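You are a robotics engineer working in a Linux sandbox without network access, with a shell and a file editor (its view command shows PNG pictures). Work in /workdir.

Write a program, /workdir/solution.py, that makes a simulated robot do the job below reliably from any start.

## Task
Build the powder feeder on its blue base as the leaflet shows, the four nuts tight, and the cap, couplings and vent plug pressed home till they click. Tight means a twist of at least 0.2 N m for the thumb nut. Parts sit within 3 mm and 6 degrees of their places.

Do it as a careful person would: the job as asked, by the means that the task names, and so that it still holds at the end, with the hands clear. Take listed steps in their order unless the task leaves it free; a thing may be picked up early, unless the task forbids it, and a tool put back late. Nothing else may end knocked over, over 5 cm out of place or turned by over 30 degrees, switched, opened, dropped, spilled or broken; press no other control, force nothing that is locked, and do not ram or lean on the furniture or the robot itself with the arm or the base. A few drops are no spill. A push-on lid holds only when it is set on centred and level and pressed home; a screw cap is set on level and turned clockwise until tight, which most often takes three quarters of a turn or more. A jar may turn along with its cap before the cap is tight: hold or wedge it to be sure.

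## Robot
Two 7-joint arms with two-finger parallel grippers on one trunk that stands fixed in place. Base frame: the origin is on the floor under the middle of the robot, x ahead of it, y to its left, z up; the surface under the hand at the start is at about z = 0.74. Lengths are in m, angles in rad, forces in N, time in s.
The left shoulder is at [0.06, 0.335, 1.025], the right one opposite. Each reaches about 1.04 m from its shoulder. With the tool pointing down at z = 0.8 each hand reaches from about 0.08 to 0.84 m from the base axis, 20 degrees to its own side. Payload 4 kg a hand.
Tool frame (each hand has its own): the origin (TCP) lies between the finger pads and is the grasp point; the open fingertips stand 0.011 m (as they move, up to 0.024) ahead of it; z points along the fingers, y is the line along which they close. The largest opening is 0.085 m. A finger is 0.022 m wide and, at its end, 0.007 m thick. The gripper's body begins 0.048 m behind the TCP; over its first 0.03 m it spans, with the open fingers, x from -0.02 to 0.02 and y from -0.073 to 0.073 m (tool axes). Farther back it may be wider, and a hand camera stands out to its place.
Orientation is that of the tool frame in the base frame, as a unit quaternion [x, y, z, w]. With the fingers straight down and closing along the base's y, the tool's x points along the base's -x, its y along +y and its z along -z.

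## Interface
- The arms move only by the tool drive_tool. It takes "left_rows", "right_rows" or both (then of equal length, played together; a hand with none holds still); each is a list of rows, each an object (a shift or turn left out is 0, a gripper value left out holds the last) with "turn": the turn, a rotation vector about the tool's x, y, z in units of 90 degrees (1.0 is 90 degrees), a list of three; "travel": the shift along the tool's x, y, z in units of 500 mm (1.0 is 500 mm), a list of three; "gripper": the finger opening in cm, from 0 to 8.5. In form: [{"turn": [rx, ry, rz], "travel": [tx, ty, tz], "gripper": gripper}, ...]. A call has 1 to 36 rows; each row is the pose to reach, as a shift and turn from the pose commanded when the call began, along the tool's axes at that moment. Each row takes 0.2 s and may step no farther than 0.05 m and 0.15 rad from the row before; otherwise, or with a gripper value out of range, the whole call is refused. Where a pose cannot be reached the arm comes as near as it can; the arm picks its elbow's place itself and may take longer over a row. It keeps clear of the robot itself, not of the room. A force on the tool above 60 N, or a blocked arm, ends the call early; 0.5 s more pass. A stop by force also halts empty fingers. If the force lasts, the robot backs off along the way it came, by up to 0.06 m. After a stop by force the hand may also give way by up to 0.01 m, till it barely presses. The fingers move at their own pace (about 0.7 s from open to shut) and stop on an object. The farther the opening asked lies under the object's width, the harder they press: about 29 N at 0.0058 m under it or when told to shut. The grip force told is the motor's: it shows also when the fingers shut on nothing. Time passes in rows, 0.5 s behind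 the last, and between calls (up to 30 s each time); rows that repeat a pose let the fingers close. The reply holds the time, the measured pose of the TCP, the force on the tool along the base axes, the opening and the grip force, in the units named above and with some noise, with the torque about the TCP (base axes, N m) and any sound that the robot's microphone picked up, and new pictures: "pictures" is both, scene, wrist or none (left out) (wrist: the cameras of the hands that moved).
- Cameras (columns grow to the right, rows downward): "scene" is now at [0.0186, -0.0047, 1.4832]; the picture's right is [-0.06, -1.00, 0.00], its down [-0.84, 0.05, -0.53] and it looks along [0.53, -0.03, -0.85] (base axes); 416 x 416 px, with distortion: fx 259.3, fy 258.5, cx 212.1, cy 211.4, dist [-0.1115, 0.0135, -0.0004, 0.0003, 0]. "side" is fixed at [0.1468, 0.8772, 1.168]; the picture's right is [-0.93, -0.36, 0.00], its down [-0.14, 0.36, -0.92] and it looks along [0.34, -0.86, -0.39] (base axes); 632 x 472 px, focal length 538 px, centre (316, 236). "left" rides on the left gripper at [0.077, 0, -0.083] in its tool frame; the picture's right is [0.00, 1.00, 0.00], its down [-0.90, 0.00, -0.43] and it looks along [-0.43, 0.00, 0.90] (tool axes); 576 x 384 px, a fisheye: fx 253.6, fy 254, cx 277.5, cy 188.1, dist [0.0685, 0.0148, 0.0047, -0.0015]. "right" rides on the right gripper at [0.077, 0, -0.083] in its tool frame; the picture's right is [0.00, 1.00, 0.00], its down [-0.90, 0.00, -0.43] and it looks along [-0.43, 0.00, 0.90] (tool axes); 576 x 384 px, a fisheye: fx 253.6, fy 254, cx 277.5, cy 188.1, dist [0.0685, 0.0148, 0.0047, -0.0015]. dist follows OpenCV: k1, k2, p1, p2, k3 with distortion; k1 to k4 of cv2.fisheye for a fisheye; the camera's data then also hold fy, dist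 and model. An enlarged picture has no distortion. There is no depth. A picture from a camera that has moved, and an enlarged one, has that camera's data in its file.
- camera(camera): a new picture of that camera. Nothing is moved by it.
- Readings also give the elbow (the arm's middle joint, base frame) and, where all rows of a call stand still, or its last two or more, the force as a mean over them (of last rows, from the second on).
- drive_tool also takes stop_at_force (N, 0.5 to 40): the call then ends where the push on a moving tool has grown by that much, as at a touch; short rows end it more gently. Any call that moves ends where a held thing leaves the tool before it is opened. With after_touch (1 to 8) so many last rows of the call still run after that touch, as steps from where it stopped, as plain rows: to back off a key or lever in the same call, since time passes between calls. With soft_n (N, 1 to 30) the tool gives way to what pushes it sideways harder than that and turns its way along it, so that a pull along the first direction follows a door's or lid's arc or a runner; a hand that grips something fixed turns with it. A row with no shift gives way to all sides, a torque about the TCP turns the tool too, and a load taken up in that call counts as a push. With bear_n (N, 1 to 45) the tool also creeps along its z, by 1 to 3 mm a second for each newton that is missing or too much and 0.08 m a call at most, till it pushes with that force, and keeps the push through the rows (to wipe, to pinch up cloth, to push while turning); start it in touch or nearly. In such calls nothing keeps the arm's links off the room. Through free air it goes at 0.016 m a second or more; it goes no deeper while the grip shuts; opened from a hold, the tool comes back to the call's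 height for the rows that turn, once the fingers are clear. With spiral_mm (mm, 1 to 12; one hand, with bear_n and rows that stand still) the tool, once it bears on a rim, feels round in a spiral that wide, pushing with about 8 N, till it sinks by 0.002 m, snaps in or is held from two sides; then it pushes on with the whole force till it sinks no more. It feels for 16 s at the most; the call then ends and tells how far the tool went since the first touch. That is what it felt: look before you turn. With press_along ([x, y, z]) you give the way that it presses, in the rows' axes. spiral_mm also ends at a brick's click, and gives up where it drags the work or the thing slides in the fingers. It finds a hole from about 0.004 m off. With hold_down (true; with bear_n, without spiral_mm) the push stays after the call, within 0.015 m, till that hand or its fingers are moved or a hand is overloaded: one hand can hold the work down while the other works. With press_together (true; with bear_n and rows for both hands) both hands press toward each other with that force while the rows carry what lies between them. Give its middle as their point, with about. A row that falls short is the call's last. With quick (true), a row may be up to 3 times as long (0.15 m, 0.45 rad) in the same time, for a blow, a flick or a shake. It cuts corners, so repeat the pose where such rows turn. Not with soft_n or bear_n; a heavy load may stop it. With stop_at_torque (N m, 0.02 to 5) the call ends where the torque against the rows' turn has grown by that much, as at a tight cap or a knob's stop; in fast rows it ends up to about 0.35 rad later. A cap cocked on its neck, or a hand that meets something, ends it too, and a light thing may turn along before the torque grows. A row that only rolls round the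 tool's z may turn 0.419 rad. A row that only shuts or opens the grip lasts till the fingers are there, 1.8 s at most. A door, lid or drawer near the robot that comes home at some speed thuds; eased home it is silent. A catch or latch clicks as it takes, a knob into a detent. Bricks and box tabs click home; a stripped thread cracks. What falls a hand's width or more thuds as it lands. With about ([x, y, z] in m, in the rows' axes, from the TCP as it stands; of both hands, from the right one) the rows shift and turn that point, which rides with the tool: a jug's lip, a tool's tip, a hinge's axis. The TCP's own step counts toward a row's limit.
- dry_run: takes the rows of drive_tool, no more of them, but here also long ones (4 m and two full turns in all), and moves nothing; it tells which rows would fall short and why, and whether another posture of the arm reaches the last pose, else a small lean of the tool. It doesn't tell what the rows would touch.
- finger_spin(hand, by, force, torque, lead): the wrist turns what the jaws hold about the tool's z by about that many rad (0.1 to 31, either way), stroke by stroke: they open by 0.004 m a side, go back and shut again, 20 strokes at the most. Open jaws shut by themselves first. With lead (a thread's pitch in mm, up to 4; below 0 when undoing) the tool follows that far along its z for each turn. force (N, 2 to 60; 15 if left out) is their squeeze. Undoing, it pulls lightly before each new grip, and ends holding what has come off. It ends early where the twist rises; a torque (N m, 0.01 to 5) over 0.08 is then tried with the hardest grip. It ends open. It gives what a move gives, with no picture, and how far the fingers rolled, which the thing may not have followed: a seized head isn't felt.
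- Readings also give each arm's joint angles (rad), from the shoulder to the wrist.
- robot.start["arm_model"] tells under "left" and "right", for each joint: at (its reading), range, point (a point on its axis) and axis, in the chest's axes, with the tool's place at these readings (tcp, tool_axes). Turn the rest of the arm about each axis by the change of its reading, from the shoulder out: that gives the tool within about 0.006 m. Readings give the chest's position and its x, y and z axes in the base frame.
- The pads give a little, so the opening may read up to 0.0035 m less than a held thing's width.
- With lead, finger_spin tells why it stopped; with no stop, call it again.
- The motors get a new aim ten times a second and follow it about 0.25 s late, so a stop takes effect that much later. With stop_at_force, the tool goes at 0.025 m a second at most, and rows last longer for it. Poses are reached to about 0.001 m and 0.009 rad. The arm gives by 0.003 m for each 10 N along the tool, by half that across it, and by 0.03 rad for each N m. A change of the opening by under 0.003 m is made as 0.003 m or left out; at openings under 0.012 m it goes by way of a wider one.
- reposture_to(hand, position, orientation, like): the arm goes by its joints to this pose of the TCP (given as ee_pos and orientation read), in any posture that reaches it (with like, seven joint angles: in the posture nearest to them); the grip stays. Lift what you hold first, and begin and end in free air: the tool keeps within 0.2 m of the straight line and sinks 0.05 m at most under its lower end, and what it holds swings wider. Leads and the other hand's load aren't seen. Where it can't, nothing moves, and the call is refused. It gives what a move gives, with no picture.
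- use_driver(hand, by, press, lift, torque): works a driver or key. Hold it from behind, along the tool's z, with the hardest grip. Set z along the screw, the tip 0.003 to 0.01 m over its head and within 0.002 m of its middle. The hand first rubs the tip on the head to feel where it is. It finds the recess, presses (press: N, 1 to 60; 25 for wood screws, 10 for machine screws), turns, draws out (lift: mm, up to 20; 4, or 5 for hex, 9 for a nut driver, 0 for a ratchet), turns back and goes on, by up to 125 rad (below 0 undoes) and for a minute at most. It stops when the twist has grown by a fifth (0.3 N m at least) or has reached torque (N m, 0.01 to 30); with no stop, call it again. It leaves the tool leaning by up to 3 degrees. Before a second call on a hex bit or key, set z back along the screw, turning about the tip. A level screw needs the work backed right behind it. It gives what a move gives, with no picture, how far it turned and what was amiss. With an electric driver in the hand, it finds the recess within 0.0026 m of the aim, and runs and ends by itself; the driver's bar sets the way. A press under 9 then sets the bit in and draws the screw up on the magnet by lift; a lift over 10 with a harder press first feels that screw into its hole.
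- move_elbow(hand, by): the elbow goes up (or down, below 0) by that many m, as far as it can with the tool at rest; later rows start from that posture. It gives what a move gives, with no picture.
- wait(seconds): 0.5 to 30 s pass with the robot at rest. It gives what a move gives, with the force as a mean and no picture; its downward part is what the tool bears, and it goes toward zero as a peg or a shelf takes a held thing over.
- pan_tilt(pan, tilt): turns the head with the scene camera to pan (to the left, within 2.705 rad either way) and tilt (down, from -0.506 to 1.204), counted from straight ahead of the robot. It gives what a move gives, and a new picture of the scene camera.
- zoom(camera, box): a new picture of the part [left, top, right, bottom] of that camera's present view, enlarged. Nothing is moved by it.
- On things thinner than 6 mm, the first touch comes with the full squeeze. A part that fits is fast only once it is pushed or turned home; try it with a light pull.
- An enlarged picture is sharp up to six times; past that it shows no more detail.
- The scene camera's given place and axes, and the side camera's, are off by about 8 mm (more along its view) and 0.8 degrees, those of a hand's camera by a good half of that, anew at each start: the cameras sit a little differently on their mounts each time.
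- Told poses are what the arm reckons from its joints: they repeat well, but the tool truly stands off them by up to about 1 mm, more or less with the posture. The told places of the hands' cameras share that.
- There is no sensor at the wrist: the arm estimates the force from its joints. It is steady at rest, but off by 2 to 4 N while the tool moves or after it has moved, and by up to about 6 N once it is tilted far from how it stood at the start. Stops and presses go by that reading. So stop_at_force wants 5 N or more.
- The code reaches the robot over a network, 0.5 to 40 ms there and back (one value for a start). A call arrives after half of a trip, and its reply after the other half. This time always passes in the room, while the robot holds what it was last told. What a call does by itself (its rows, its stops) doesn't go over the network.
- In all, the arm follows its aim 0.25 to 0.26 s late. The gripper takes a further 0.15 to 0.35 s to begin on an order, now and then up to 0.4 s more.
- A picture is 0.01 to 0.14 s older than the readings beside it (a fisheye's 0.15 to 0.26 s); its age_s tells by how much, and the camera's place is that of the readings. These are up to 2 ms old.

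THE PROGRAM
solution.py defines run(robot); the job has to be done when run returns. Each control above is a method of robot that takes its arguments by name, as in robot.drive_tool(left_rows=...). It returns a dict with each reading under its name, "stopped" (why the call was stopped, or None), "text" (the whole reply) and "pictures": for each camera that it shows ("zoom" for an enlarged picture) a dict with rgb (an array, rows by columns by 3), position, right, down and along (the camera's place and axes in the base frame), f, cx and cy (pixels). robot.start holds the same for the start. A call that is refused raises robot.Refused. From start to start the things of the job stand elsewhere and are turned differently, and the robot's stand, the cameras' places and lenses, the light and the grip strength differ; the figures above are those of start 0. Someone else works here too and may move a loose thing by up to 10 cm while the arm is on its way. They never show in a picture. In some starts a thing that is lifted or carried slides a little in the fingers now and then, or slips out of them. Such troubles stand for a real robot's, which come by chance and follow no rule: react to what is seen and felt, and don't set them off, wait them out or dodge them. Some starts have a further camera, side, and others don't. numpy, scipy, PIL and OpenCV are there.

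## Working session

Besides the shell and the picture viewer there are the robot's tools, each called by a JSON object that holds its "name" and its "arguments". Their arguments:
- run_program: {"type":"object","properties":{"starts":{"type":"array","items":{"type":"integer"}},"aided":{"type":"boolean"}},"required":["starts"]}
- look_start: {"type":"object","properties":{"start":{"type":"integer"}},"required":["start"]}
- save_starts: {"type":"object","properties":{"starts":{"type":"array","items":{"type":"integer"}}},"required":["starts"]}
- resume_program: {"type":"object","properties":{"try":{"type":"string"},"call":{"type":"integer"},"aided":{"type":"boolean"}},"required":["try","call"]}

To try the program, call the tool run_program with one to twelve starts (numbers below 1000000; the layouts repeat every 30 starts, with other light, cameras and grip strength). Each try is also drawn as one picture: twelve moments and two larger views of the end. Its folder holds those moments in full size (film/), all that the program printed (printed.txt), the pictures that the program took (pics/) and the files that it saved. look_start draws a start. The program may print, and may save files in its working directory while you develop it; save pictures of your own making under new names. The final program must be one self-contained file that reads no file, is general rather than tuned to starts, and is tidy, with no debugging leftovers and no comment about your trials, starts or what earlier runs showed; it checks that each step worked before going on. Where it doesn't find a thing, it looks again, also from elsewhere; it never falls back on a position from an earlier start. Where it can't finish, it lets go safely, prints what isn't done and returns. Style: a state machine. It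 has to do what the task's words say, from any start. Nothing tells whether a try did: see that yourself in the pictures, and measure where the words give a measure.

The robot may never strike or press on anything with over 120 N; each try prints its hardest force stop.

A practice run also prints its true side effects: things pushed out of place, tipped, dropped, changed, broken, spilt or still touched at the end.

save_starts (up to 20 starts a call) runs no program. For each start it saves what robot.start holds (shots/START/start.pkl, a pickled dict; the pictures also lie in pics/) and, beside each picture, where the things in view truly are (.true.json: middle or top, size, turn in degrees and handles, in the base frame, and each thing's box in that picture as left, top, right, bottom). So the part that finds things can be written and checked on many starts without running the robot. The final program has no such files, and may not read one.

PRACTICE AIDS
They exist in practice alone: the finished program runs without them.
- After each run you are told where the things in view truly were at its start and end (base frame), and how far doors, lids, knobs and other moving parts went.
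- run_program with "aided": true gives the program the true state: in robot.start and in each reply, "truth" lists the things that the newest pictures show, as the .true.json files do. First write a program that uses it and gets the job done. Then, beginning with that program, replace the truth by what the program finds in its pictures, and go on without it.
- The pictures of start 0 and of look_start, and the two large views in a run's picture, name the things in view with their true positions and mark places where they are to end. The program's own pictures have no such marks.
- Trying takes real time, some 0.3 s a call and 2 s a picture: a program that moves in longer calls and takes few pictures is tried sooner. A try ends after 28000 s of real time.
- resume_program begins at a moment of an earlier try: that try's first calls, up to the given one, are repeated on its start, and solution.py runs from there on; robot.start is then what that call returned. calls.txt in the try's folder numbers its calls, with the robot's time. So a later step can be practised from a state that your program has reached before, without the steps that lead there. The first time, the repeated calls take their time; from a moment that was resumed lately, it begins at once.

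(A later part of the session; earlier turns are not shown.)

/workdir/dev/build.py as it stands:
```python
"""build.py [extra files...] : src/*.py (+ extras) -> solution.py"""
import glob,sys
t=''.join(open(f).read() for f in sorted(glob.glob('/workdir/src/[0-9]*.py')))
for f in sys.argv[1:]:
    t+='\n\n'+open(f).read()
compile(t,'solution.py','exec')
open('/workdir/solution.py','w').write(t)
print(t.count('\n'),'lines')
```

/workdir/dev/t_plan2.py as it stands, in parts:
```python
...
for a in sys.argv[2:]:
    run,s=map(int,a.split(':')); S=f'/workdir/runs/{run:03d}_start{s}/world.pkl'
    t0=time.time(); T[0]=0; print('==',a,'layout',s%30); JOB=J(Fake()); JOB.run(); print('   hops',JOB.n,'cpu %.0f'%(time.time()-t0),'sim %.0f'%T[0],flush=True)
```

```bash
cd /workdir && cat src/40_arm.py; sed -n 330,582p src/35_search.py
```

```text
# ---------------------------------------------------------------------------
# Arms
# ---------------------------------------------------------------------------

DOWN = frame(axes=np.diag([-1.0, 1.0, -1.0]))
UPPER_ARM, FOREARM, ARM_RADIUS = 420.8, 314.5, 50.0
NEAREST, FARTHEST = 265.0, 731.0
ROW_SHIFT, ROW_TURN, ROWS_PER_CALL = 36.0, 0.13, 34
TOUCH = 10.0
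SWIVEL, LAST_ROLL = 15 * DEG, 3.0


def pointing_down(position, yaw=0.0, tilt=0.0):
    """A tool pose with the camera toward the yaw; a tilt above 0 lifts the camera's side."""
    return level(position, yaw + math.pi) @ DOWN @ turn_y(tilt)


def straightened(pose, share=1.0):
    """A tool pose with that share of its lean taken out."""
    lean = rotvec(swing(pose[:3, 2], -Z))
    return frame(place(pose), (turn(share * lean) @ pose)[:3, :3])


def between(start, end, step=ROW_SHIFT, extra_roll=0.0):
    """Poses from start (left out) to end: the tool's axis swings the short way while it rolls."""
    lean = rotvec(swing(start[:3, 2], end[:3, 2]))
    roll = heading(inverse(turn(lean) @ frame(axes=start[:3, :3])) @ end) + extra_roll
    travel = place(end) - place(start)
    count = max(1, math.ceil(np.linalg.norm(travel) / step),
                math.ceil(math.hypot(np.linalg.norm(lean), roll) / ROW_TURN))
    return [frame(place(start) + t * travel, (turn(t * lean) @ start @ turn_z(t * roll))[:3, :3])
            for t in np.arange(1, count + 1) / count]


def stepped(start, path, step):
    """A path with poses filled in, so that no shift is longer than a step."""
    return [pose for a, b in zip([start, *path], path) for pose in between(a, b, step)]


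class Arm:
    """One arm with its hand and camera."""

    def __init__(self, robot, side):
        self.robot, self.side = robot, side
        self.outward = 1 if side == "left" else -1
        chest = frame(1000 * np.array(robot.start["chest position"]), np.array(robot.start["chest axes"]).T)
        self.shoulder = apply(chest, 1000 * np.array(robot.start["arm_model"][side]["point"][1]))
        self.parked = pointing_down((420, self.outward * 600, 1030), self.outward * 30 * DEG)
        self.mount, self.mount_support, self.wood = TOLD_MOUNT, 0.0, None
        self.load, self.clicked = None, False
        self.note(robot.start)
        self.aim = self.pose
        self.lens = View(robot.start["pictures"][side])
        self.camera_offset = place(self.lens.tool) - place(self.pose)

    def note(self, reply):
        def reading(name):
            return np.array(reply[f"{self.side}_{name}"], float)

        self.pose = frame(1000 * reading("ee_pos"), Rotation.from_quat(reading("orientation")).as_matrix())
        self.opening = 1000 * float(reading("grip_width"))
        self.elbow, self.joints = 1000 * reading("elbow"), reading("joint angles")
        self.clicked |= any(sound in str(reply.get("heard")) for sound in ("snap", "click"))
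        self.stopped, self.still = reply["stopped"], False

    # What the arm can do

    def to_wrist(self, pose):
        return pose[..., :3, 3] - WRIST_BEHIND * pose[..., :3, 2] - self.shoulder

    def swivel(self):
        """How far the elbow is swung outward from its highest place."""
        ahead = unit(self.to_wrist(self.pose))
        left, upper = unit(np.cross(Z, ahead)), self.elbow - self.shoulder
        return math.atan2(self.outward * left @ upper, np.cross(ahead, left) @ upper)

    def to_elbow(self, to_wrist, swivel):
        distance = np.linalg.norm(to_wrist, axis=-1, keepdims=True)
        ahead = to_wrist / distance
        along = np.clip((UPPER_ARM ** 2 - FOREARM ** 2 + distance ** 2) / (2 * distance), 0, UPPER_ARM - 0.01)
        left = unit(np.cross(Z, ahead))
        up = np.cos(swivel) * np.cross(ahead, left) + np.sin(swivel) * self.outward * left
        return along * ahead + np.sqrt(UPPER_ARM ** 2 - along ** 2) * up

    def sweep(self, pose):
        """Points along the arm at a tool pose, for every place that the robot may pick for the elbow."""
        to_wrist = self.to_wrist(pose)
        elbows = self.to_elbow(to_wrist, np.arange(-96, 97, 12)[:, None] * DEG)
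        return self.shoulder + np.vstack([*np.linspace(elbows / 2, elbows, 6), *np.linspace(elbows, to_wrist, 10)])

    def usual_joints(self, pose):
        """The joint angles, one row for each joint, that reach tool poses with the elbow in its usual place."""
        to_wrist = self.to_wrist(pose)
        elbow = self.to_elbow(to_wrist, SWIVEL)
        links = [Z, unit(elbow), unit(to_wrist - elbow), pose[..., :3, 2]]
        hinges = [Y, *(unit(np.cross(a, b)) for a, b in zip(links, links[1:])), -pose[..., :3, 1]]
        rolls = [self.outward * np.arctan2(dot(np.cross(a, b), link), dot(a, b))
                 for a, b, link in zip(hinges, hinges[1:], links)]
        bends = [np.arccos(np.clip(dot(a, b), -1, 1)) for a, b in zip(links, links[1:])]
        return np.array([-rolls[0], bends[0], rolls[1], bends[1], rolls[2], bends[2], rolls[3]])

    @property
    def twisted(self):
        """Whether the arm has drifted far from its usual posture."""
        return (abs(self.swivel() - SWIVEL) > 35 * DEG or self.joints[1] < 0
                or abs(self.joints[0] - self.usual_joints(self.pose)[0]) > 1.4)

    def farthest_roll(self, path):
        """How far the hand's roll gets from the middle of its range on a path from here."""
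        rolls = np.unwrap([self.joints[6], *self.usual_joints(np.array([self.pose, *path]))[6]])
        return np.abs(rolls[2:]).max()

    def strain(self, pose):
        """0 for easy tool poses, rising to 1 where the arm's range ends."""
        to_wrist = self.to_wrist(pose)
        distance = np.linalg.norm(to_wrist, axis=-1)
        twist, bend, roll = np.abs(self.usual_joints(pose)[4:])
        return np.max([0 * distance, 1 + (distance - FARTHEST) / 70, 1 + (NEAREST - distance) / 120,
                       (280 - np.linalg.norm(to_wrist[..., :2], axis=-1)) / 150,
                       (350 - np.linalg.norm((to_wrist + 2 * Y * self.shoulder)[..., :2], axis=-1)) / 150,
                       (-self.outward * to_wrist[..., 1] - 480) / 200,
                       (twist - 1.2) / 0.9, (bend - 1.55) / 0.42, (0.85 - bend) / 0.5,
                       (roll - 1.6) / 1.1], axis=0)

    def effort(self, pose):
        """The cost of tool poses; infinite for those out of range."""
        strain = self.strain(pose)
        return np.where(strain <= 1, 4 * strain ** 3 + 0.03 * self.usual_joints(pose)[6] ** 2, np.inf)

    def within_reach(self, pose):
        to_wrist = self.to_wrist(pose)
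        distance = np.linalg.norm(to_wrist)
        return frame(to_wrist * (np.clip(distance, NEAREST, FARTHEST + 1) / distance - 1)) @ pose

    # Motion

    def miss(self, pose):
        return apart(self.pose, pose)

    def drive(self, path, opening=None, **options):
        """Runs along poses that lie one row apart. True unless a call was stopped."""
        while path:
            origin = self.pose
            if self.miss(self.aim) < 2.5:
                lag = inverse(self.pose) @ self.aim
                origin = self.pose @ frame(place(lag) / 2) @ turn(rotvec(lag) / 2)
            rows = []
            for pose in path[:ROWS_PER_CALL]:
                change = inverse(origin) @ pose
                rotation = rotvec(change)
                if np.linalg.norm(rotation) > 2.9:
                    break
                rows.append({"travel": (place(change) / 500).tolist(), "turn": (rotation / (90 * DEG)).tolist()})
            if opening is not None:
                rows[0]["gripper"] = min(opening, WIDEST) / 10
            self.aim, path = path[len(rows) - 1], path[len(rows):]
            self.note(self.robot.drive_tool(**{f"{self.side}_rows": rows}, **options))
            if self.stopped or path and self.miss(self.aim) > 15:
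                self.aim = self.pose
                return False
            if path:
                path = between(self.pose, path[0]) + path[1:]
        return True

    def move(self, pose, step=ROW_SHIFT, **options):
        return self.drive(between(self.pose, self.within_reach(pose), step), **options)

    def creep(self, pose):
        """Moves gently; False where the hand met something on the way."""
        return self.move(pose, 3.0, stop_at_force=TOUCH)

    def stay(self, rows, **options):
        self.note(self.robot.drive_tool(**{f"{self.side}_rows": rows}, **options))

    def set_opening(self, opening):
        self.stay([{"gripper": min(opening, WIDEST) / 10}])

    def press(self, force, seconds=2.4, **options):
        """Bears straight down with a force."""
        self.stay([{"travel": [0, 0, 0]}] * round(seconds / 0.2), bear_n=force,
                  press_along=(-self.pose[2, :3]).tolist(), **options)
        self.aim = self.pose

    def spin(self, angle, **options):
        """Turns what the fingers hold, stroke by stroke; gives how far they rolled."""
        reply = self.robot.finger_spin(hand=self.side, by=float(angle), **options)
        self.note(reply)
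        self.aim = self.pose
        return float(reply.get("fingers rolled", 0.0))

    def reposture(self, pose):
        """Swings by the joints to a pose, in the usual posture. False if the robot refuses that."""
        like = np.clip(self.usual_joints(pose), -LAST_ROLL, LAST_ROLL).tolist()
        try:
            self.note(self.robot.reposture_to(hand=self.side, position=(place(pose) / 1000).tolist(), like=like,
                                              orientation=Rotation.from_matrix(pose[:3, :3]).as_quat().tolist()))
        except self.robot.Refused:
            return False
        self.aim = self.pose
        return True

    # Sight

    def look(self, point, radius, past_load=True):
        """A list with an enlarged picture of a ball around a point; empty if the camera does not face it."""
        if not self.still:
            self.note(self.robot.wait(seconds=0.5))
            self.still = True
        local = apply(inverse(self.pose @ self.mount), point)
        middle = self.lens.image_of(local)
        if local[2] < 20 or not self.lens.contains(middle, -20):
            return []
        half = np.clip(self.lens.focal[0] * math.atan2(radius, np.linalg.norm(local)), 44, 150)
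        middle = np.clip(middle, half, self.lens.size - half)
        box = np.concatenate([middle - half, middle + half]).round().astype(int).tolist()
        picture = dict(self.robot.zoom(camera=self.side, box=box)["pictures"]["zoom"])
        self.camera_offset += 0.3 * (place(View(picture).tool) - place(self.pose) - self.camera_offset)
        picture["position"] = np.array(picture["position"]) - self.camera_offset / 1000
        riders = [(gripper(self.opening), np.eye(4)), *([self.load] if self.load and past_load else [])]
        return [View(picture, self.mount, riders, self.wood)]

    def calibrate(self):
        """Finds how the camera sits on the hand from pictures of the finger pads, and keeps the best fit."""
        shots = []
        for opening in (50, 28, WIDEST):
            self.set_opening(opening)
            view, = self.look(apply(self.pose, Z * (fingertip(opening) - 20)), opening / 2 + 22)
            view.riders = []
            view.set_mount(TOLD_MOUNT)
            shots.append((view, Model([PadEdges(self.opening)])))
        view, pads = shots[0]
        grid = lattice(10, 1, (X, Y, Z))
        found = grid[scan(pads, [view.tool], [view], grid, 1.2).argmax()]
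        mount = frame(-found @ view.tool[:3, :3]) @ TOLD_MOUNT
        spread, total = np.array([5, 5, 5, 0.015, 0.015, 0.015]), np.zeros(6)
        for reach in (2, 1.5, 1, 0.7, 0.5, 0.4, 0.3):
            rows, offsets, weights = [], [], []
            for view, pads in shots:
                view.set_mount(mount)
                outline = Outline(view, pads, view.tool)
                pixels = max(reach * outline.scale, 1.5)
                offset, weight = outline.offsets(pixels)
                axes = np.kron(np.eye(2), view.tool[:3, :3]) * spread
                rows.append(-outline.slopes(view.eye) @ axes / pixels)
                offsets.append(offset / pixels)
                weights.append(weight)
            change = robust_step(np.vstack(rows), np.concatenate(offsets), np.concatenate(weights), total)
            total += change
            mount = moved(mount, change * spread)
        fit = min(support(pads, view.tool, [view]) for view, pads in shots)
        if fit > self.mount_support:
            self.mount, self.mount_support = mount, fit
    @staticmethod
    def rim_clues(kind, station, view):
        """Clues from edges alone, for an upright thing that has hardly any colour."""
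        middle = view.on_level(view.size / 2, TABLE_Z)
        grid = lattice(0.55 * view.size[0] / view.scale(middle), CELL)
        side = math.isqrt(len(grid))
        scores = scan(kind.model, [level(middle)], [view], grid, CELL).astype(np.float32).reshape(side, side)
        middles = (middle + kind.model.middle + grid).reshape(side, side, 3)
        return [(3 * scores[index], station.along_sight(middles[index], TABLE_Z))
                for index in peaks(scores, 0.7 * kind.model.radius / CELL, 0.15)]

    def second_opinion(self, find):
        """The find with its score averaged over all the stations that show its place."""
        scores, weights = [], []
        for station in self.stations:
            shown = station.share_shown(find.kind.model, find.pose, self.known)
            if station is find.station or shown > 0.6:
                seen = find if station is find.station else station.best_of(find.kind, [find.pose], self.known, 5)
                scores.append(seen.score)
                weights.append(shown ** 2 + 0.01)
        return replace(find, score=float(np.average(scores, weights=weights)))

    def right_way_round(self, find):
        """The find in that quarter turn in which its marks are seen."""
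        model = find.kind.model
        marks = CONNECTOR if model is BASE else model

        def marks_seen(pose):
            others = [(model, pose), *self.known]
            seen = [station.views_of(place(pose), model.radius) for station in self.stations]
            return sum(support(marks, pose, views, others) * paint_match(marks, pose, views, others) for views in seen)

        pose = max((find.pose @ turn_z(k * 90 * DEG) for k in range(4)), key=marks_seen)
        return find.station.judge(find.kind, pose, self.known)

    def candidates(self, kind, thorough, places=(), wanted=1, floor=TABLE_Z):
        """Finds of one kind: at the given places, at the clues and, if thorough, in any pose at all."""
        finds = [station.best_of(kind, [pose], self.known, 3)
                 for pose in places for station in self.stations if station.views_of(place(pose))]
        clues = [(strength * unit(station.eye - point)[2], station, point)
                 for station in self.stations for strength, point in self.clues(kind, station)]
        tries = 0
        for _, station, point in sorted(clues, key=lambda clue: -clue[0]):
            good = [find.middle for find in finds if find.score > CERTAIN]
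            if len(good) >= wanted or tries >= 12 + 2 * wanted:
                break
            if all(np.linalg.norm(station.along_sight(point, middle[2]) - middle) > kind.model.radius
                   for middle in good):
                finds.append(station.follow(kind, point, floor, self.known))
                tries += 1
        if thorough and sum(find.score > CERTAIN and self.is_new(find) for find in finds) < wanted:
            finds += [find for station in self.stations for find in station.tumble(kind, self.known, self.extent)]
        if finds and kind.turns == 1:
            finds = [self.right_way_round(best_find(finds))]
        return self.sift(finds)

    def perched(self, kind):
        """Finds of one kind on top of known things of another paint."""
        alike = [(model, pose) for model, pose in self.known if model is LEAFLET or kind.paint in model.skin[1]]
        clues = []
        for station, bare in self.bare.items():
            area = station.ground[0] & (inland(GROUND, self.extent) > 0)
            area[area] = ~hidden(station.eye, GROUND[area], alike)
            clues += [(strength, station, GROUND[index]) for strength, index in station.blobs(kind, area)
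                      if not bare[index]]
        return self.sift([station.follow(kind, point, station.floor_behind(point, self.known, 6), self.known)
                          for _, station, point in sorted(clues, key=lambda clue: -clue[0])[:20]])

    def sift(self, finds):
        return [self.second_opinion(find) for find in finds
                if find.score > PLAUSIBLE and inland(find.middle, self.extent) > -10 and self.is_new(find)]

    def is_new(self, find):
        """Whether a find is more than a second sight of a known thing."""
        return all(np.linalg.norm(apply(pose, model.middle) - find.middle) > 1.4 * model.radius
                   for model, pose in self.known if model is find.kind.model)


# ---------------------------------------------------------------------------
# What is known of the table
# ---------------------------------------------------------------------------


@dataclass(eq=False)
class Thing:
    """A thing, where it was last seen and from where. The fitted ones are built on the base."""

    kind: Kind
    pose: np.ndarray = None
    eye: np.ndarray = None
    lost: bool = True
    held: bool = False
    fitted: bool = False
    examined: bool = False
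    thread_left: float = 0.0

    @property
    def shape(self):
        return self.kind.model, self.pose

    @property
    def middle(self):
        return apply(self.pose, self.kind.model.middle)

    @property
    def heights(self):
        """Its lowest and its highest z."""
        z = apply(self.pose, self.kind.model.corners)[:, 2]
        return z.min(), z.max()

    @property
    def sight(self):
        """The shift that takes it 1 mm higher on the line along which it was seen."""
        return (self.eye - self.middle) / (self.eye - self.middle)[2]

    @property
    def upright(self):
        return self.pose[2, 2] > 0.9

    @property
    def yaw_play(self):
        """How far a fit may turn it about the vertical; not at all where that would not show."""
        return 0.05 if self.kind.turns or abs(self.pose[2, 2]) < 0.9 else 0.0

    @property
    def loose(self):
        return bool(self.kind.grips) and not (self.lost or self.held or self.fitted)


class World:
    def __init__(self):
        self.things = [Thing(kind) for kind in KINDS.values() for _ in range(4 if kind.name == "nut" else 1)]
        self.rack, self.base, self.cover = self.named("rack"), self.named("base"), self.named("cover")
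        self.base.fitted = True
        self.leaflet, self.mirages = None, []
        self.extent = GROUND[0, 0, :2], GROUND[-1, -1, :2]

    @property
    def feeder(self):
        """The widest part of the feeder, by which the whole is told."""
        return self.cover if self.cover.fitted else self.base

    def named(self, name):
        return next(thing for thing in self.things if thing.kind.name == name)

    def tokens(self):
        """The things that can be told by their looks."""
        return [thing for thing in self.things if not thing.held and (thing is self.feeder or not thing.fitted)]

    def missing(self):
        return [thing for thing in self.tokens() if thing.lost]

    def shapes(self, *but):
        found = [thing.shape for thing in self.things if not (thing.lost or thing.held or thing in but)]
        return found if self.leaflet is None else [*found, (LEAFLET, self.leaflet)]

    def joined(self, thing):
        return [other for other in self.things if other is thing or other.fitted and thing.fitted]

    def found(self, thing, pose):
        """Takes a new pose of a thing; what is built on the base moves as one."""
        change = np.eye(4) if thing.pose is None else pose @ inverse(thing.pose)
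        for other in self.joined(thing):
            other.pose, other.lost = pose if other is thing else change @ other.pose, False

    def lose(self, thing):
        for other in self.joined(thing):
            other.lost = True

    def doubt(self, thing):
        """Takes a thing for lost, and asks for more proof before finding it in the same place again."""
        self.mirages.append((thing.kind, thing.middle))
        self.lose(thing)

    def burden(self, thing):
        """A loose thing that lies on top of this one, or None."""
        return next((other for other in self.things if other.loose and other is not thing
                     and other.heights[0] > thing.middle[2]
                     and np.linalg.norm((other.middle - thing.middle)[:2]) < thing.kind.model.radius), None)

    def neighbours(self, thing):
        """The loose things that may be in the way of a hand at this one, the nearest first."""
        gaps = {other: np.linalg.norm(other.middle - thing.middle) - other.kind.model.radius
                for other in self.things if other.loose and other is not thing}
        return sorted((other for other in gaps if gaps[other] < 90), key=gaps.get)

    def fitted_at(self, kind, pose):
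        return next((thing for thing in self.things if thing.kind is kind and thing.fitted
                     and np.linalg.norm(place(thing.pose) - place(pose)) < 20), None)

    def sockets(self, kind):
        return [] if self.rack.lost else [self.rack.pose @ socket for socket in kind.sockets]

    def likely_places(self, kind):
        return self.sockets(kind) + [thing.pose for thing in self.missing()
                                     if thing.kind is kind and thing.pose is not None]

    def review(self, station):
        """Takes those things for lost that a station should show well and does not."""
        for thing in self.tokens():
            if not thing.lost and station.share_shown(*thing.shape, self.shapes(*self.joined(thing))) > 0.9:
                if station.best_of(thing.kind, [thing.pose], self.shapes(thing), 5).score < 0.6 * PLAUSIBLE:
                    self.lose(thing)

    def find_missing(self, stations, least, thorough=False):
        """Looks for the large things in turn, for the small ones together, and last for those on or under others."""
        search = Search(stations, self.shapes(), self.extent)
        for thing in self.missing():
            if thing.kind.model.radius > 45:
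                floor = thing.pose[2, 3] if thing is self.cover and thing.fitted else TABLE_Z
                loose = bool(thing.kind.grips) and not thing.fitted
                self.assign(search, search.candidates(thing.kind, thorough and loose, floor=floor), least)
        kinds = [thing.kind for thing in self.missing() if thing.kind.model.radius <= 45]
        self.assign(search, [find for kind in dict.fromkeys(kinds) for find in
                             search.candidates(kind, thorough, self.likely_places(kind), kinds.count(kind))], least)
        for kind in dict.fromkeys(thing.kind for thing in self.missing() if thing.kind.model.radius <= 45):
            self.assign(search, search.perched(kind), LIKELY)
        for top in self.things:
            if top.loose and not top.upright:
                self.rise_clear(top)
                self.find_beneath(top, search, least)

    def rise_clear(self, thing):
        """Shifts a lying thing up the line along which it was seen, till it is out of what it rests on."""
        others = self.shapes(thing)
        for _ in range(0 if thing.upright else 50):
            sole = (*thing.middle[:2], thing.heights[0] + 0.3) + lattice(5, 5)
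            if all(np.mean(model.distance(apply(inverse(pose), sole)) < 0) < 0.4 for model, pose in others):
                return
            thing.pose = frame(0.5 * thing.sight) @ thing.pose

    def find_beneath(self, top, search, least):
        """Tries whether a lying thing rests on a missing flat one, and so is higher than it seemed."""
        for kind in dict.fromkeys(thing.kind for thing in self.missing() if thing.kind.flat):
            lifted = replace(top, pose=frame((TABLE_Z + kind.model.high[2] - top.heights[0]) * top.sight) @ top.pose)
            under, known = level((*lifted.middle[:2], TABLE_Z)), [*self.shapes(top), lifted.shape]
            finds = [station.best_of(kind, [under], known, 0.8 * kind.model.radius)
                     for station in search.stations if station.views_of(place(under))]
            if any(find.score > least and search.is_new(find) for find in finds):
                top.pose = lifted.pose
                return self.assign(search, [best_find(finds)], least)

    def assign(self, search, finds, least):
        taken = []
        for find in sorted(finds, key=lambda find: -find.score):
            thing = next((thing for thing in self.missing() if thing.kind is find.kind), None)
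            doubt = sum(0.1 for kind, middle in self.mirages
                        if kind is find.kind and np.linalg.norm(middle - find.middle) < 8)
            if thing and find.score > least + doubt and not any(other.claims(find) for other in taken):
                self.found(thing, find.pose)
                thing.eye, thing.examined = find.station.eye, False
                taken.append(find)
                search.explain(thing.shape)
```

```bash
cd /workdir && ps aux --sort=-%cpu | head -5; cat dev/t_plan2.py; ls runs/*/world.pkl | sed 's/runs\///; s/\/world.pkl//' | tr '\n' ' '
```

```text
USER       PID %CPU %MEM    VSZ   RSS TTY      STAT START   TIME COMMAND
root      4376  0.7  0.0      0     0 ?        I    01:14   7:18 [kdamond.0]
root         1  0.7  0.3  67252 15324 ?        S<Ll Dec24   7:51 /process_api --firecracker-init --addr 0.0.0.0:2024 --max-ws-buffer-size 32768 --block-local-connections --log-vsock-port 5002 --control-vsock-port 5001 --listen-vsock-port 2024 --tcp-readiness-only --auth-required
root     13561  0.0  0.0      0     0 ?        I    16:29   0:00 [kworker/0:2-events]
"""offline: t_plan on logged surveys; args v|q RUN:START ...; prints PARK hops"""
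src=open('/workdir/dev/t_plan.py').read().split('VERB=sys.argv')[0]
src=src.replace("open(f'/workdir/dev/worlds/{S}.pkl','rb')","open(S,'rb')").replace("t.pose,t.lost=P[i],False","t.pose,t.lost,t.eye=P[i],False,place(P[i])+400*Z")
src=src.replace("if VERB or h.cost>(6.5 if h.seat.finish is Finish.PARK else 4) : print(line)",
 "if VERB or h.seat.finish is Finish.PARK and (h.seat.receiver is None or h.cost>7 or s.steps[0].part!=h.thing.kind.name) or h.seat.finish is not Finish.PARK and h.cost>4: print(line, place(h.seat.pose)[:2].round(), 'edge %.0f'%inland(place(h.seat.pose),s.world.extent), '['+s.steps[0].part+']')")
exec(src)
VERB=sys.argv[1]=='v'
for a in sys.argv[2:]:
    run,s=map(int,a.split(':')); S=f'/workdir/runs/{run:03d}_start{s}/world.pkl'
    t0=time.time(); T[0]=0; print('==',a,'layout',s%30); JOB=J(Fake()); JOB.run(); print('   hops',JOB.n,'cpu %.0f'%(time.time()-t0),'sim %.0f'%T[0],flush=True)
017_start11 017_start12 017_start14 017_start17 017_start2 017_start21 017_start3 017_start4 017_start5 017_start6 017_start7 019_start31 019_start32 019_start33 019_start34 019_start35 019_start36 019_start37 019_start38 019_start41 019_start42 019_start44 019_start51 020_start41 021_start24 021_start26 021_start27 021_start28 021_start29 021_start30 021_start39 021_start40 021_start43 021_start50 021_start52 021_start81 023_start60 023_start61 023_start62 023_start63 023_start64 023_start65 023_start66 023_start67 023_start68 023_start69 023_start70 023_start71 024_start72 024_start73 024_start74 024_start75 024_start76 024_start77 024_start78 024_start79 024_start80 024_start81 024_start82 024_start83 026_start100 026_start101 026_start102 026_start103 026_start105 026_start107 026_start109 026_start110 027_start112 027_start123 028_start101 028_start112 028_start118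 028_start123 
```

```bash
cd /workdir
python dev/build.py && python dev/lint.py | tail -30; head -8 dev/t_plan.py
(OMP_NUM_THREADS=1 python dev/t_plan2.py q 23:60 23:61 23:62 23:64 23:65 23:66 23:67 > /tmp/pa.txt 2>&1 &) 
OMP_NUM_THREADS=1 timeout 560 python dev/t_plan2.py q 23:68 23:69 23:70 24:72 24:73 24:74 21:27 21:29 > /tmp/pb.txt 2>&1; cat /tmp/pa.txt /tmp/pb.txt
```

```text
2772 lines
unused? __len__
unused? survey
unused? choose
unused? look_ahead
unused? make_room
unused? inspect
unused? align
unused? insert
unused? screw
unused? verify
unused? recover
unused? put_away
unused local edges {'eye'}
"""offline: ideal robot, no vision; checks that plans, viewpoints and routes exist"""
exec(open('/workdir/dev/devlib.py').read())
cv2.setNumThreads(1)
class Fake:
    class Refused(Exception): pass
    def __init__(s): s.start=pickle.load(open('/workdir/shots/0/start.pkl','rb'))
T=[0]
def drive(self,path,opening=None,**o):
== 23:60 layout 0
  green coupling  l PARK         c9.6 hc0.0 w16 | d582 t0 s0.55 room 8 | d434 t0 s0.52 room 10 [364.  31.] edge 112 [green coupling]
The feeder is built.
   hops 30 cpu 74 sim 766
== 23:61 layout 1
  yellow coupling l PARK         c10.0 hc2.0 w32 | d662 t10 s0.02 room 13 | d523 t10 s0.14 room 25 [552. 324.] edge 201 [yellow coupling]
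  vent plug       r PARK         c7.4 hc0.1 w18 | d385 t-18 s0.13 room 25 | d571 t-18 s0.00 room 19 [ 493. -123.] edge 142 [vent plug]
The feeder is built.
   hops 31 cpu 85 sim 855
== 23:62 layout 2
  yellow coupling r PARK         c8.3 hc0.0 w16 | d578 t10 s0.24 room 9 | d673 t10 s0.37 room 25 [435. 258.] edge 132 [yellow coupling]
  green coupling  r PARK         c8.2 hc0.1 w16 | d381 t-25 s0.03 room 25 | d601 t-25 s0.38 room 25 [422. 265.] edge 119 [green coupling]
The feeder is built.
   hops 31 cpu 90 sim 796
== 23:64 layout 4
  nut             r PARK         c2.8 hc0.0 w28 | d494 t-10 s0.00 room 25 | d556 t-10 s0.00 room 11 [483. -75.] edge 132 [nut]
  nut             l PARK         c4.4 hc0.5 w28 | d699 t37 s0.58 room 11 | d677 t37 s0.27 room 25 [ 579. -294.] edge 204 [nut]
  black shoe      r PARK         c9.5 hc2.0 w58 | d599 t-0 s0.00 room 7 | d539 t-0 s0.10 room 25 [ 605. -336.] edge 162 [black shoe]
  black shoe      r PARK         c4.3 hc0.2 w22 | d478 t-30 s0.00 room 15 | d678 t55 s0.24 room 25 [483. 384.] edge 132 [black shoe]
  vent plug       r PARK         c7.4 hc0.0 w18 | d409 t-10 s0.28 room 25 | d554 t-10 s0.00 room 21 [491. -64.] edge 140 [vent plug]
The feeder is built.
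   hops 34 cpu 102 sim 916
== 23:65 layout 5
  vent plug       r PARK         c9.7 hc0.0 w18 | d632 t0 s0.00 room 4 | d514 t0 s0.19 room 25 [ 524. -168.] edge 122 [vent plug]
The feeder is built.
   hops 30 cpu 68 sim 771
== 23:66 layout 6
  yellow coupling l PARK    rack c7.2 hc0.6 w16 | d540 t-37 s0.71 room 25 | d670 t53 s0.57 room 25 [ 621. -379.] edge 270 [yellow coupling]
The feeder is built.
   hops 29 cpu 42 sim 804
== 23:68 layout 8
  yellow coupling r PARK    rack c2.1 hc0.8 w16 | d469 t-45 s0.15 room 25 | d593 t45 s0.52 room 25 [ 622. -271.] edge 271 [nut]
  vent plug       r PARK         c10.2 hc2.1 w23 | d453 t-18 s0.00 room 12 | d665 t-18 s0.20 room 25 [557. 150.] edge 206 [vent plug]
The feeder is built.
   hops 30 cpu 62 sim 798
== 23:69 layout 9
  nut             r PARK         c2.8 hc0.1 w28 | d367 t-18 s0.23 room 25 | d669 t-18 s0.11 room 25 [537.  27.] edge 333 [nut]
  vent plug       r PARK    rack c7.0 hc0.3 w18 | d416 t-25 s0.02 room 7 | d639 t65 s0.80 room 25 [ 474. -121.] edge 270 [vent plug]
The feeder is built.
   hops 30 cpu 53 sim 773
== 23:70 layout 10
  nut             r PARK         c2.9 hc0.1 w28 | d429 t-18 s0.06 room 11 | d593 t-18 s0.00 room 25 [ 513. -138.] edge 162 [nut]
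  yellow coupling r PARK         c10.2 hc2.0 w31 | d690 t0 s0.42 room 11 | d514 t0 s0.20 room 25 [495. -50.] edge 144 [yellow coupling]
  green coupling  r PARK         c7.7 hc0.0 w16 | d458 t-10 s0.10 room 25 | d665 t-10 s0.08 room 12 [470. 137.] edge 119 [green coupling]
The feeder is built.
   hops 32 cpu 76 sim 821
== 24:72 layout 12
  yellow coupling l PARK    rack c2.7 hc0.8 w16 | d546 t-45 s0.00 room 6 | d616 t45 s0.34 room 12 [ 474. -179.] edge 270 [glide ring]
  vent plug       r PARK    rack c8.8 hc1.7 w18 | d284 t-45 s0.84 room 10 | d480 t45 s0.69 room 14 [474. -71.] edge 270 [vent plug]
The feeder is built.
   hops 29 cpu 59 sim 766
== 24:73 layout 13
  yellow coupling r PARK         c8.5 hc0.1 w16 | d343 t-25 s0.35 room 25 | d492 t-25 s0.40 room 25 [369. 146.] edge 117 [yellow coupling]
  green coupling  r PARK    rack c7.1 hc0.8 w16 | d354 t-45 s0.62 room 10 | d534 t45 s0.65 room 25 [ 523. -172.] edge 271 [green coupling]
The feeder is built.
   hops 30 cpu 66 sim 766
== 24:74 layout 14
  nut             l SCREW        c7.2 hc0.0 w28 | d728 t0 s1.34 room 12 | d728 t0 s0.96 room 12 [704.  27.] edge 302 [nut]
  nut             l SCREW        c7.1 hc0.0 w28 | d728 t0 s0.96 room 12 | d728 t0 s0.96 room 12 [704.  27.] edge 302 [nut]
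  yellow coupling r PARK         c8.6 hc0.0 w16 | d646 t10 s0.00 room 25 | d497 t10 s0.23 room 25 [ 538. -354.] edge 136 [yellow coupling]
The feeder is built.
   hops 30 cpu 58 sim 825
== 21:27 layout 27
  vent plug       l PARK    rack c7.0 hc0.3 w18 | d626 t-25 s0.83 room 25 | d675 t65 s0.45 room 25 [ 473. -280.] edge 272 [vent plug]
The feeder is built.
   hops 29 cpu 55 sim 821
== 21:29 layout 29
  yellow coupling r PARK         c8.1 hc0.1 w16 | d669 t25 s0.25 room 19 | d660 t25 s0.21 room 18 [483. 288.] edge 132 [yellow coupling]
  green coupling  r PARK         c8.1 hc0.0 w16 | d543 t-10 s0.10 room 25 | d594 t-10 s0.00 room 15 [ 574. -133.] edge 223 [green coupling]
  vent plug       l PARK         c9.6 hc2.0 w21 | d650 t0 s0.00 room 11 | d517 t0 s0.18 room 25 [562. 288.] edge 210 [vent plug]
The feeder is built.
   hops 32 cpu 102 sim 895
```

```bash
cd /workdir && sleep 45; tail -5 /tmp/pa.txt; pgrep -af t_plan; rm -rf /tmp/src_030; cp -r src /tmp/src_030; python dev/build.py; grep -nE "open\(|pickle|truth|import " solution.py
```

```text
  yellow coupling r PARK         c7.9 hc0.0 w16 | d657 t10 s0.00 room 16 | d606 t10 s0.17 room 25 [383. 216.] edge 131 [yellow coupling]
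  green coupling  l PARK    rack c7.8 hc0.6 w16 | d454 t-37 s0.59 room 4 | d671 t53 s0.16 room 25 [ 523. -329.] edge 271 [green coupling]
  vent plug       r PARK         c7.6 hc0.2 w18 | d365 t-30 s0.17 room 25 | d601 t-30 s0.15 room 25 [517. 138.] edge 265 [vent plug]
The feeder is built.
   hops 31 cpu 84 sim 887
2772 lines
6:import enum
7:import functools
8:import itertools
9:import math
10:from dataclasses import dataclass, field, replace
12:import cv2
13:import numpy as np
14:from scipy import ndimage
15:from scipy.spatial import KDTree
16:from scipy.spatial.transform import Rotation
```

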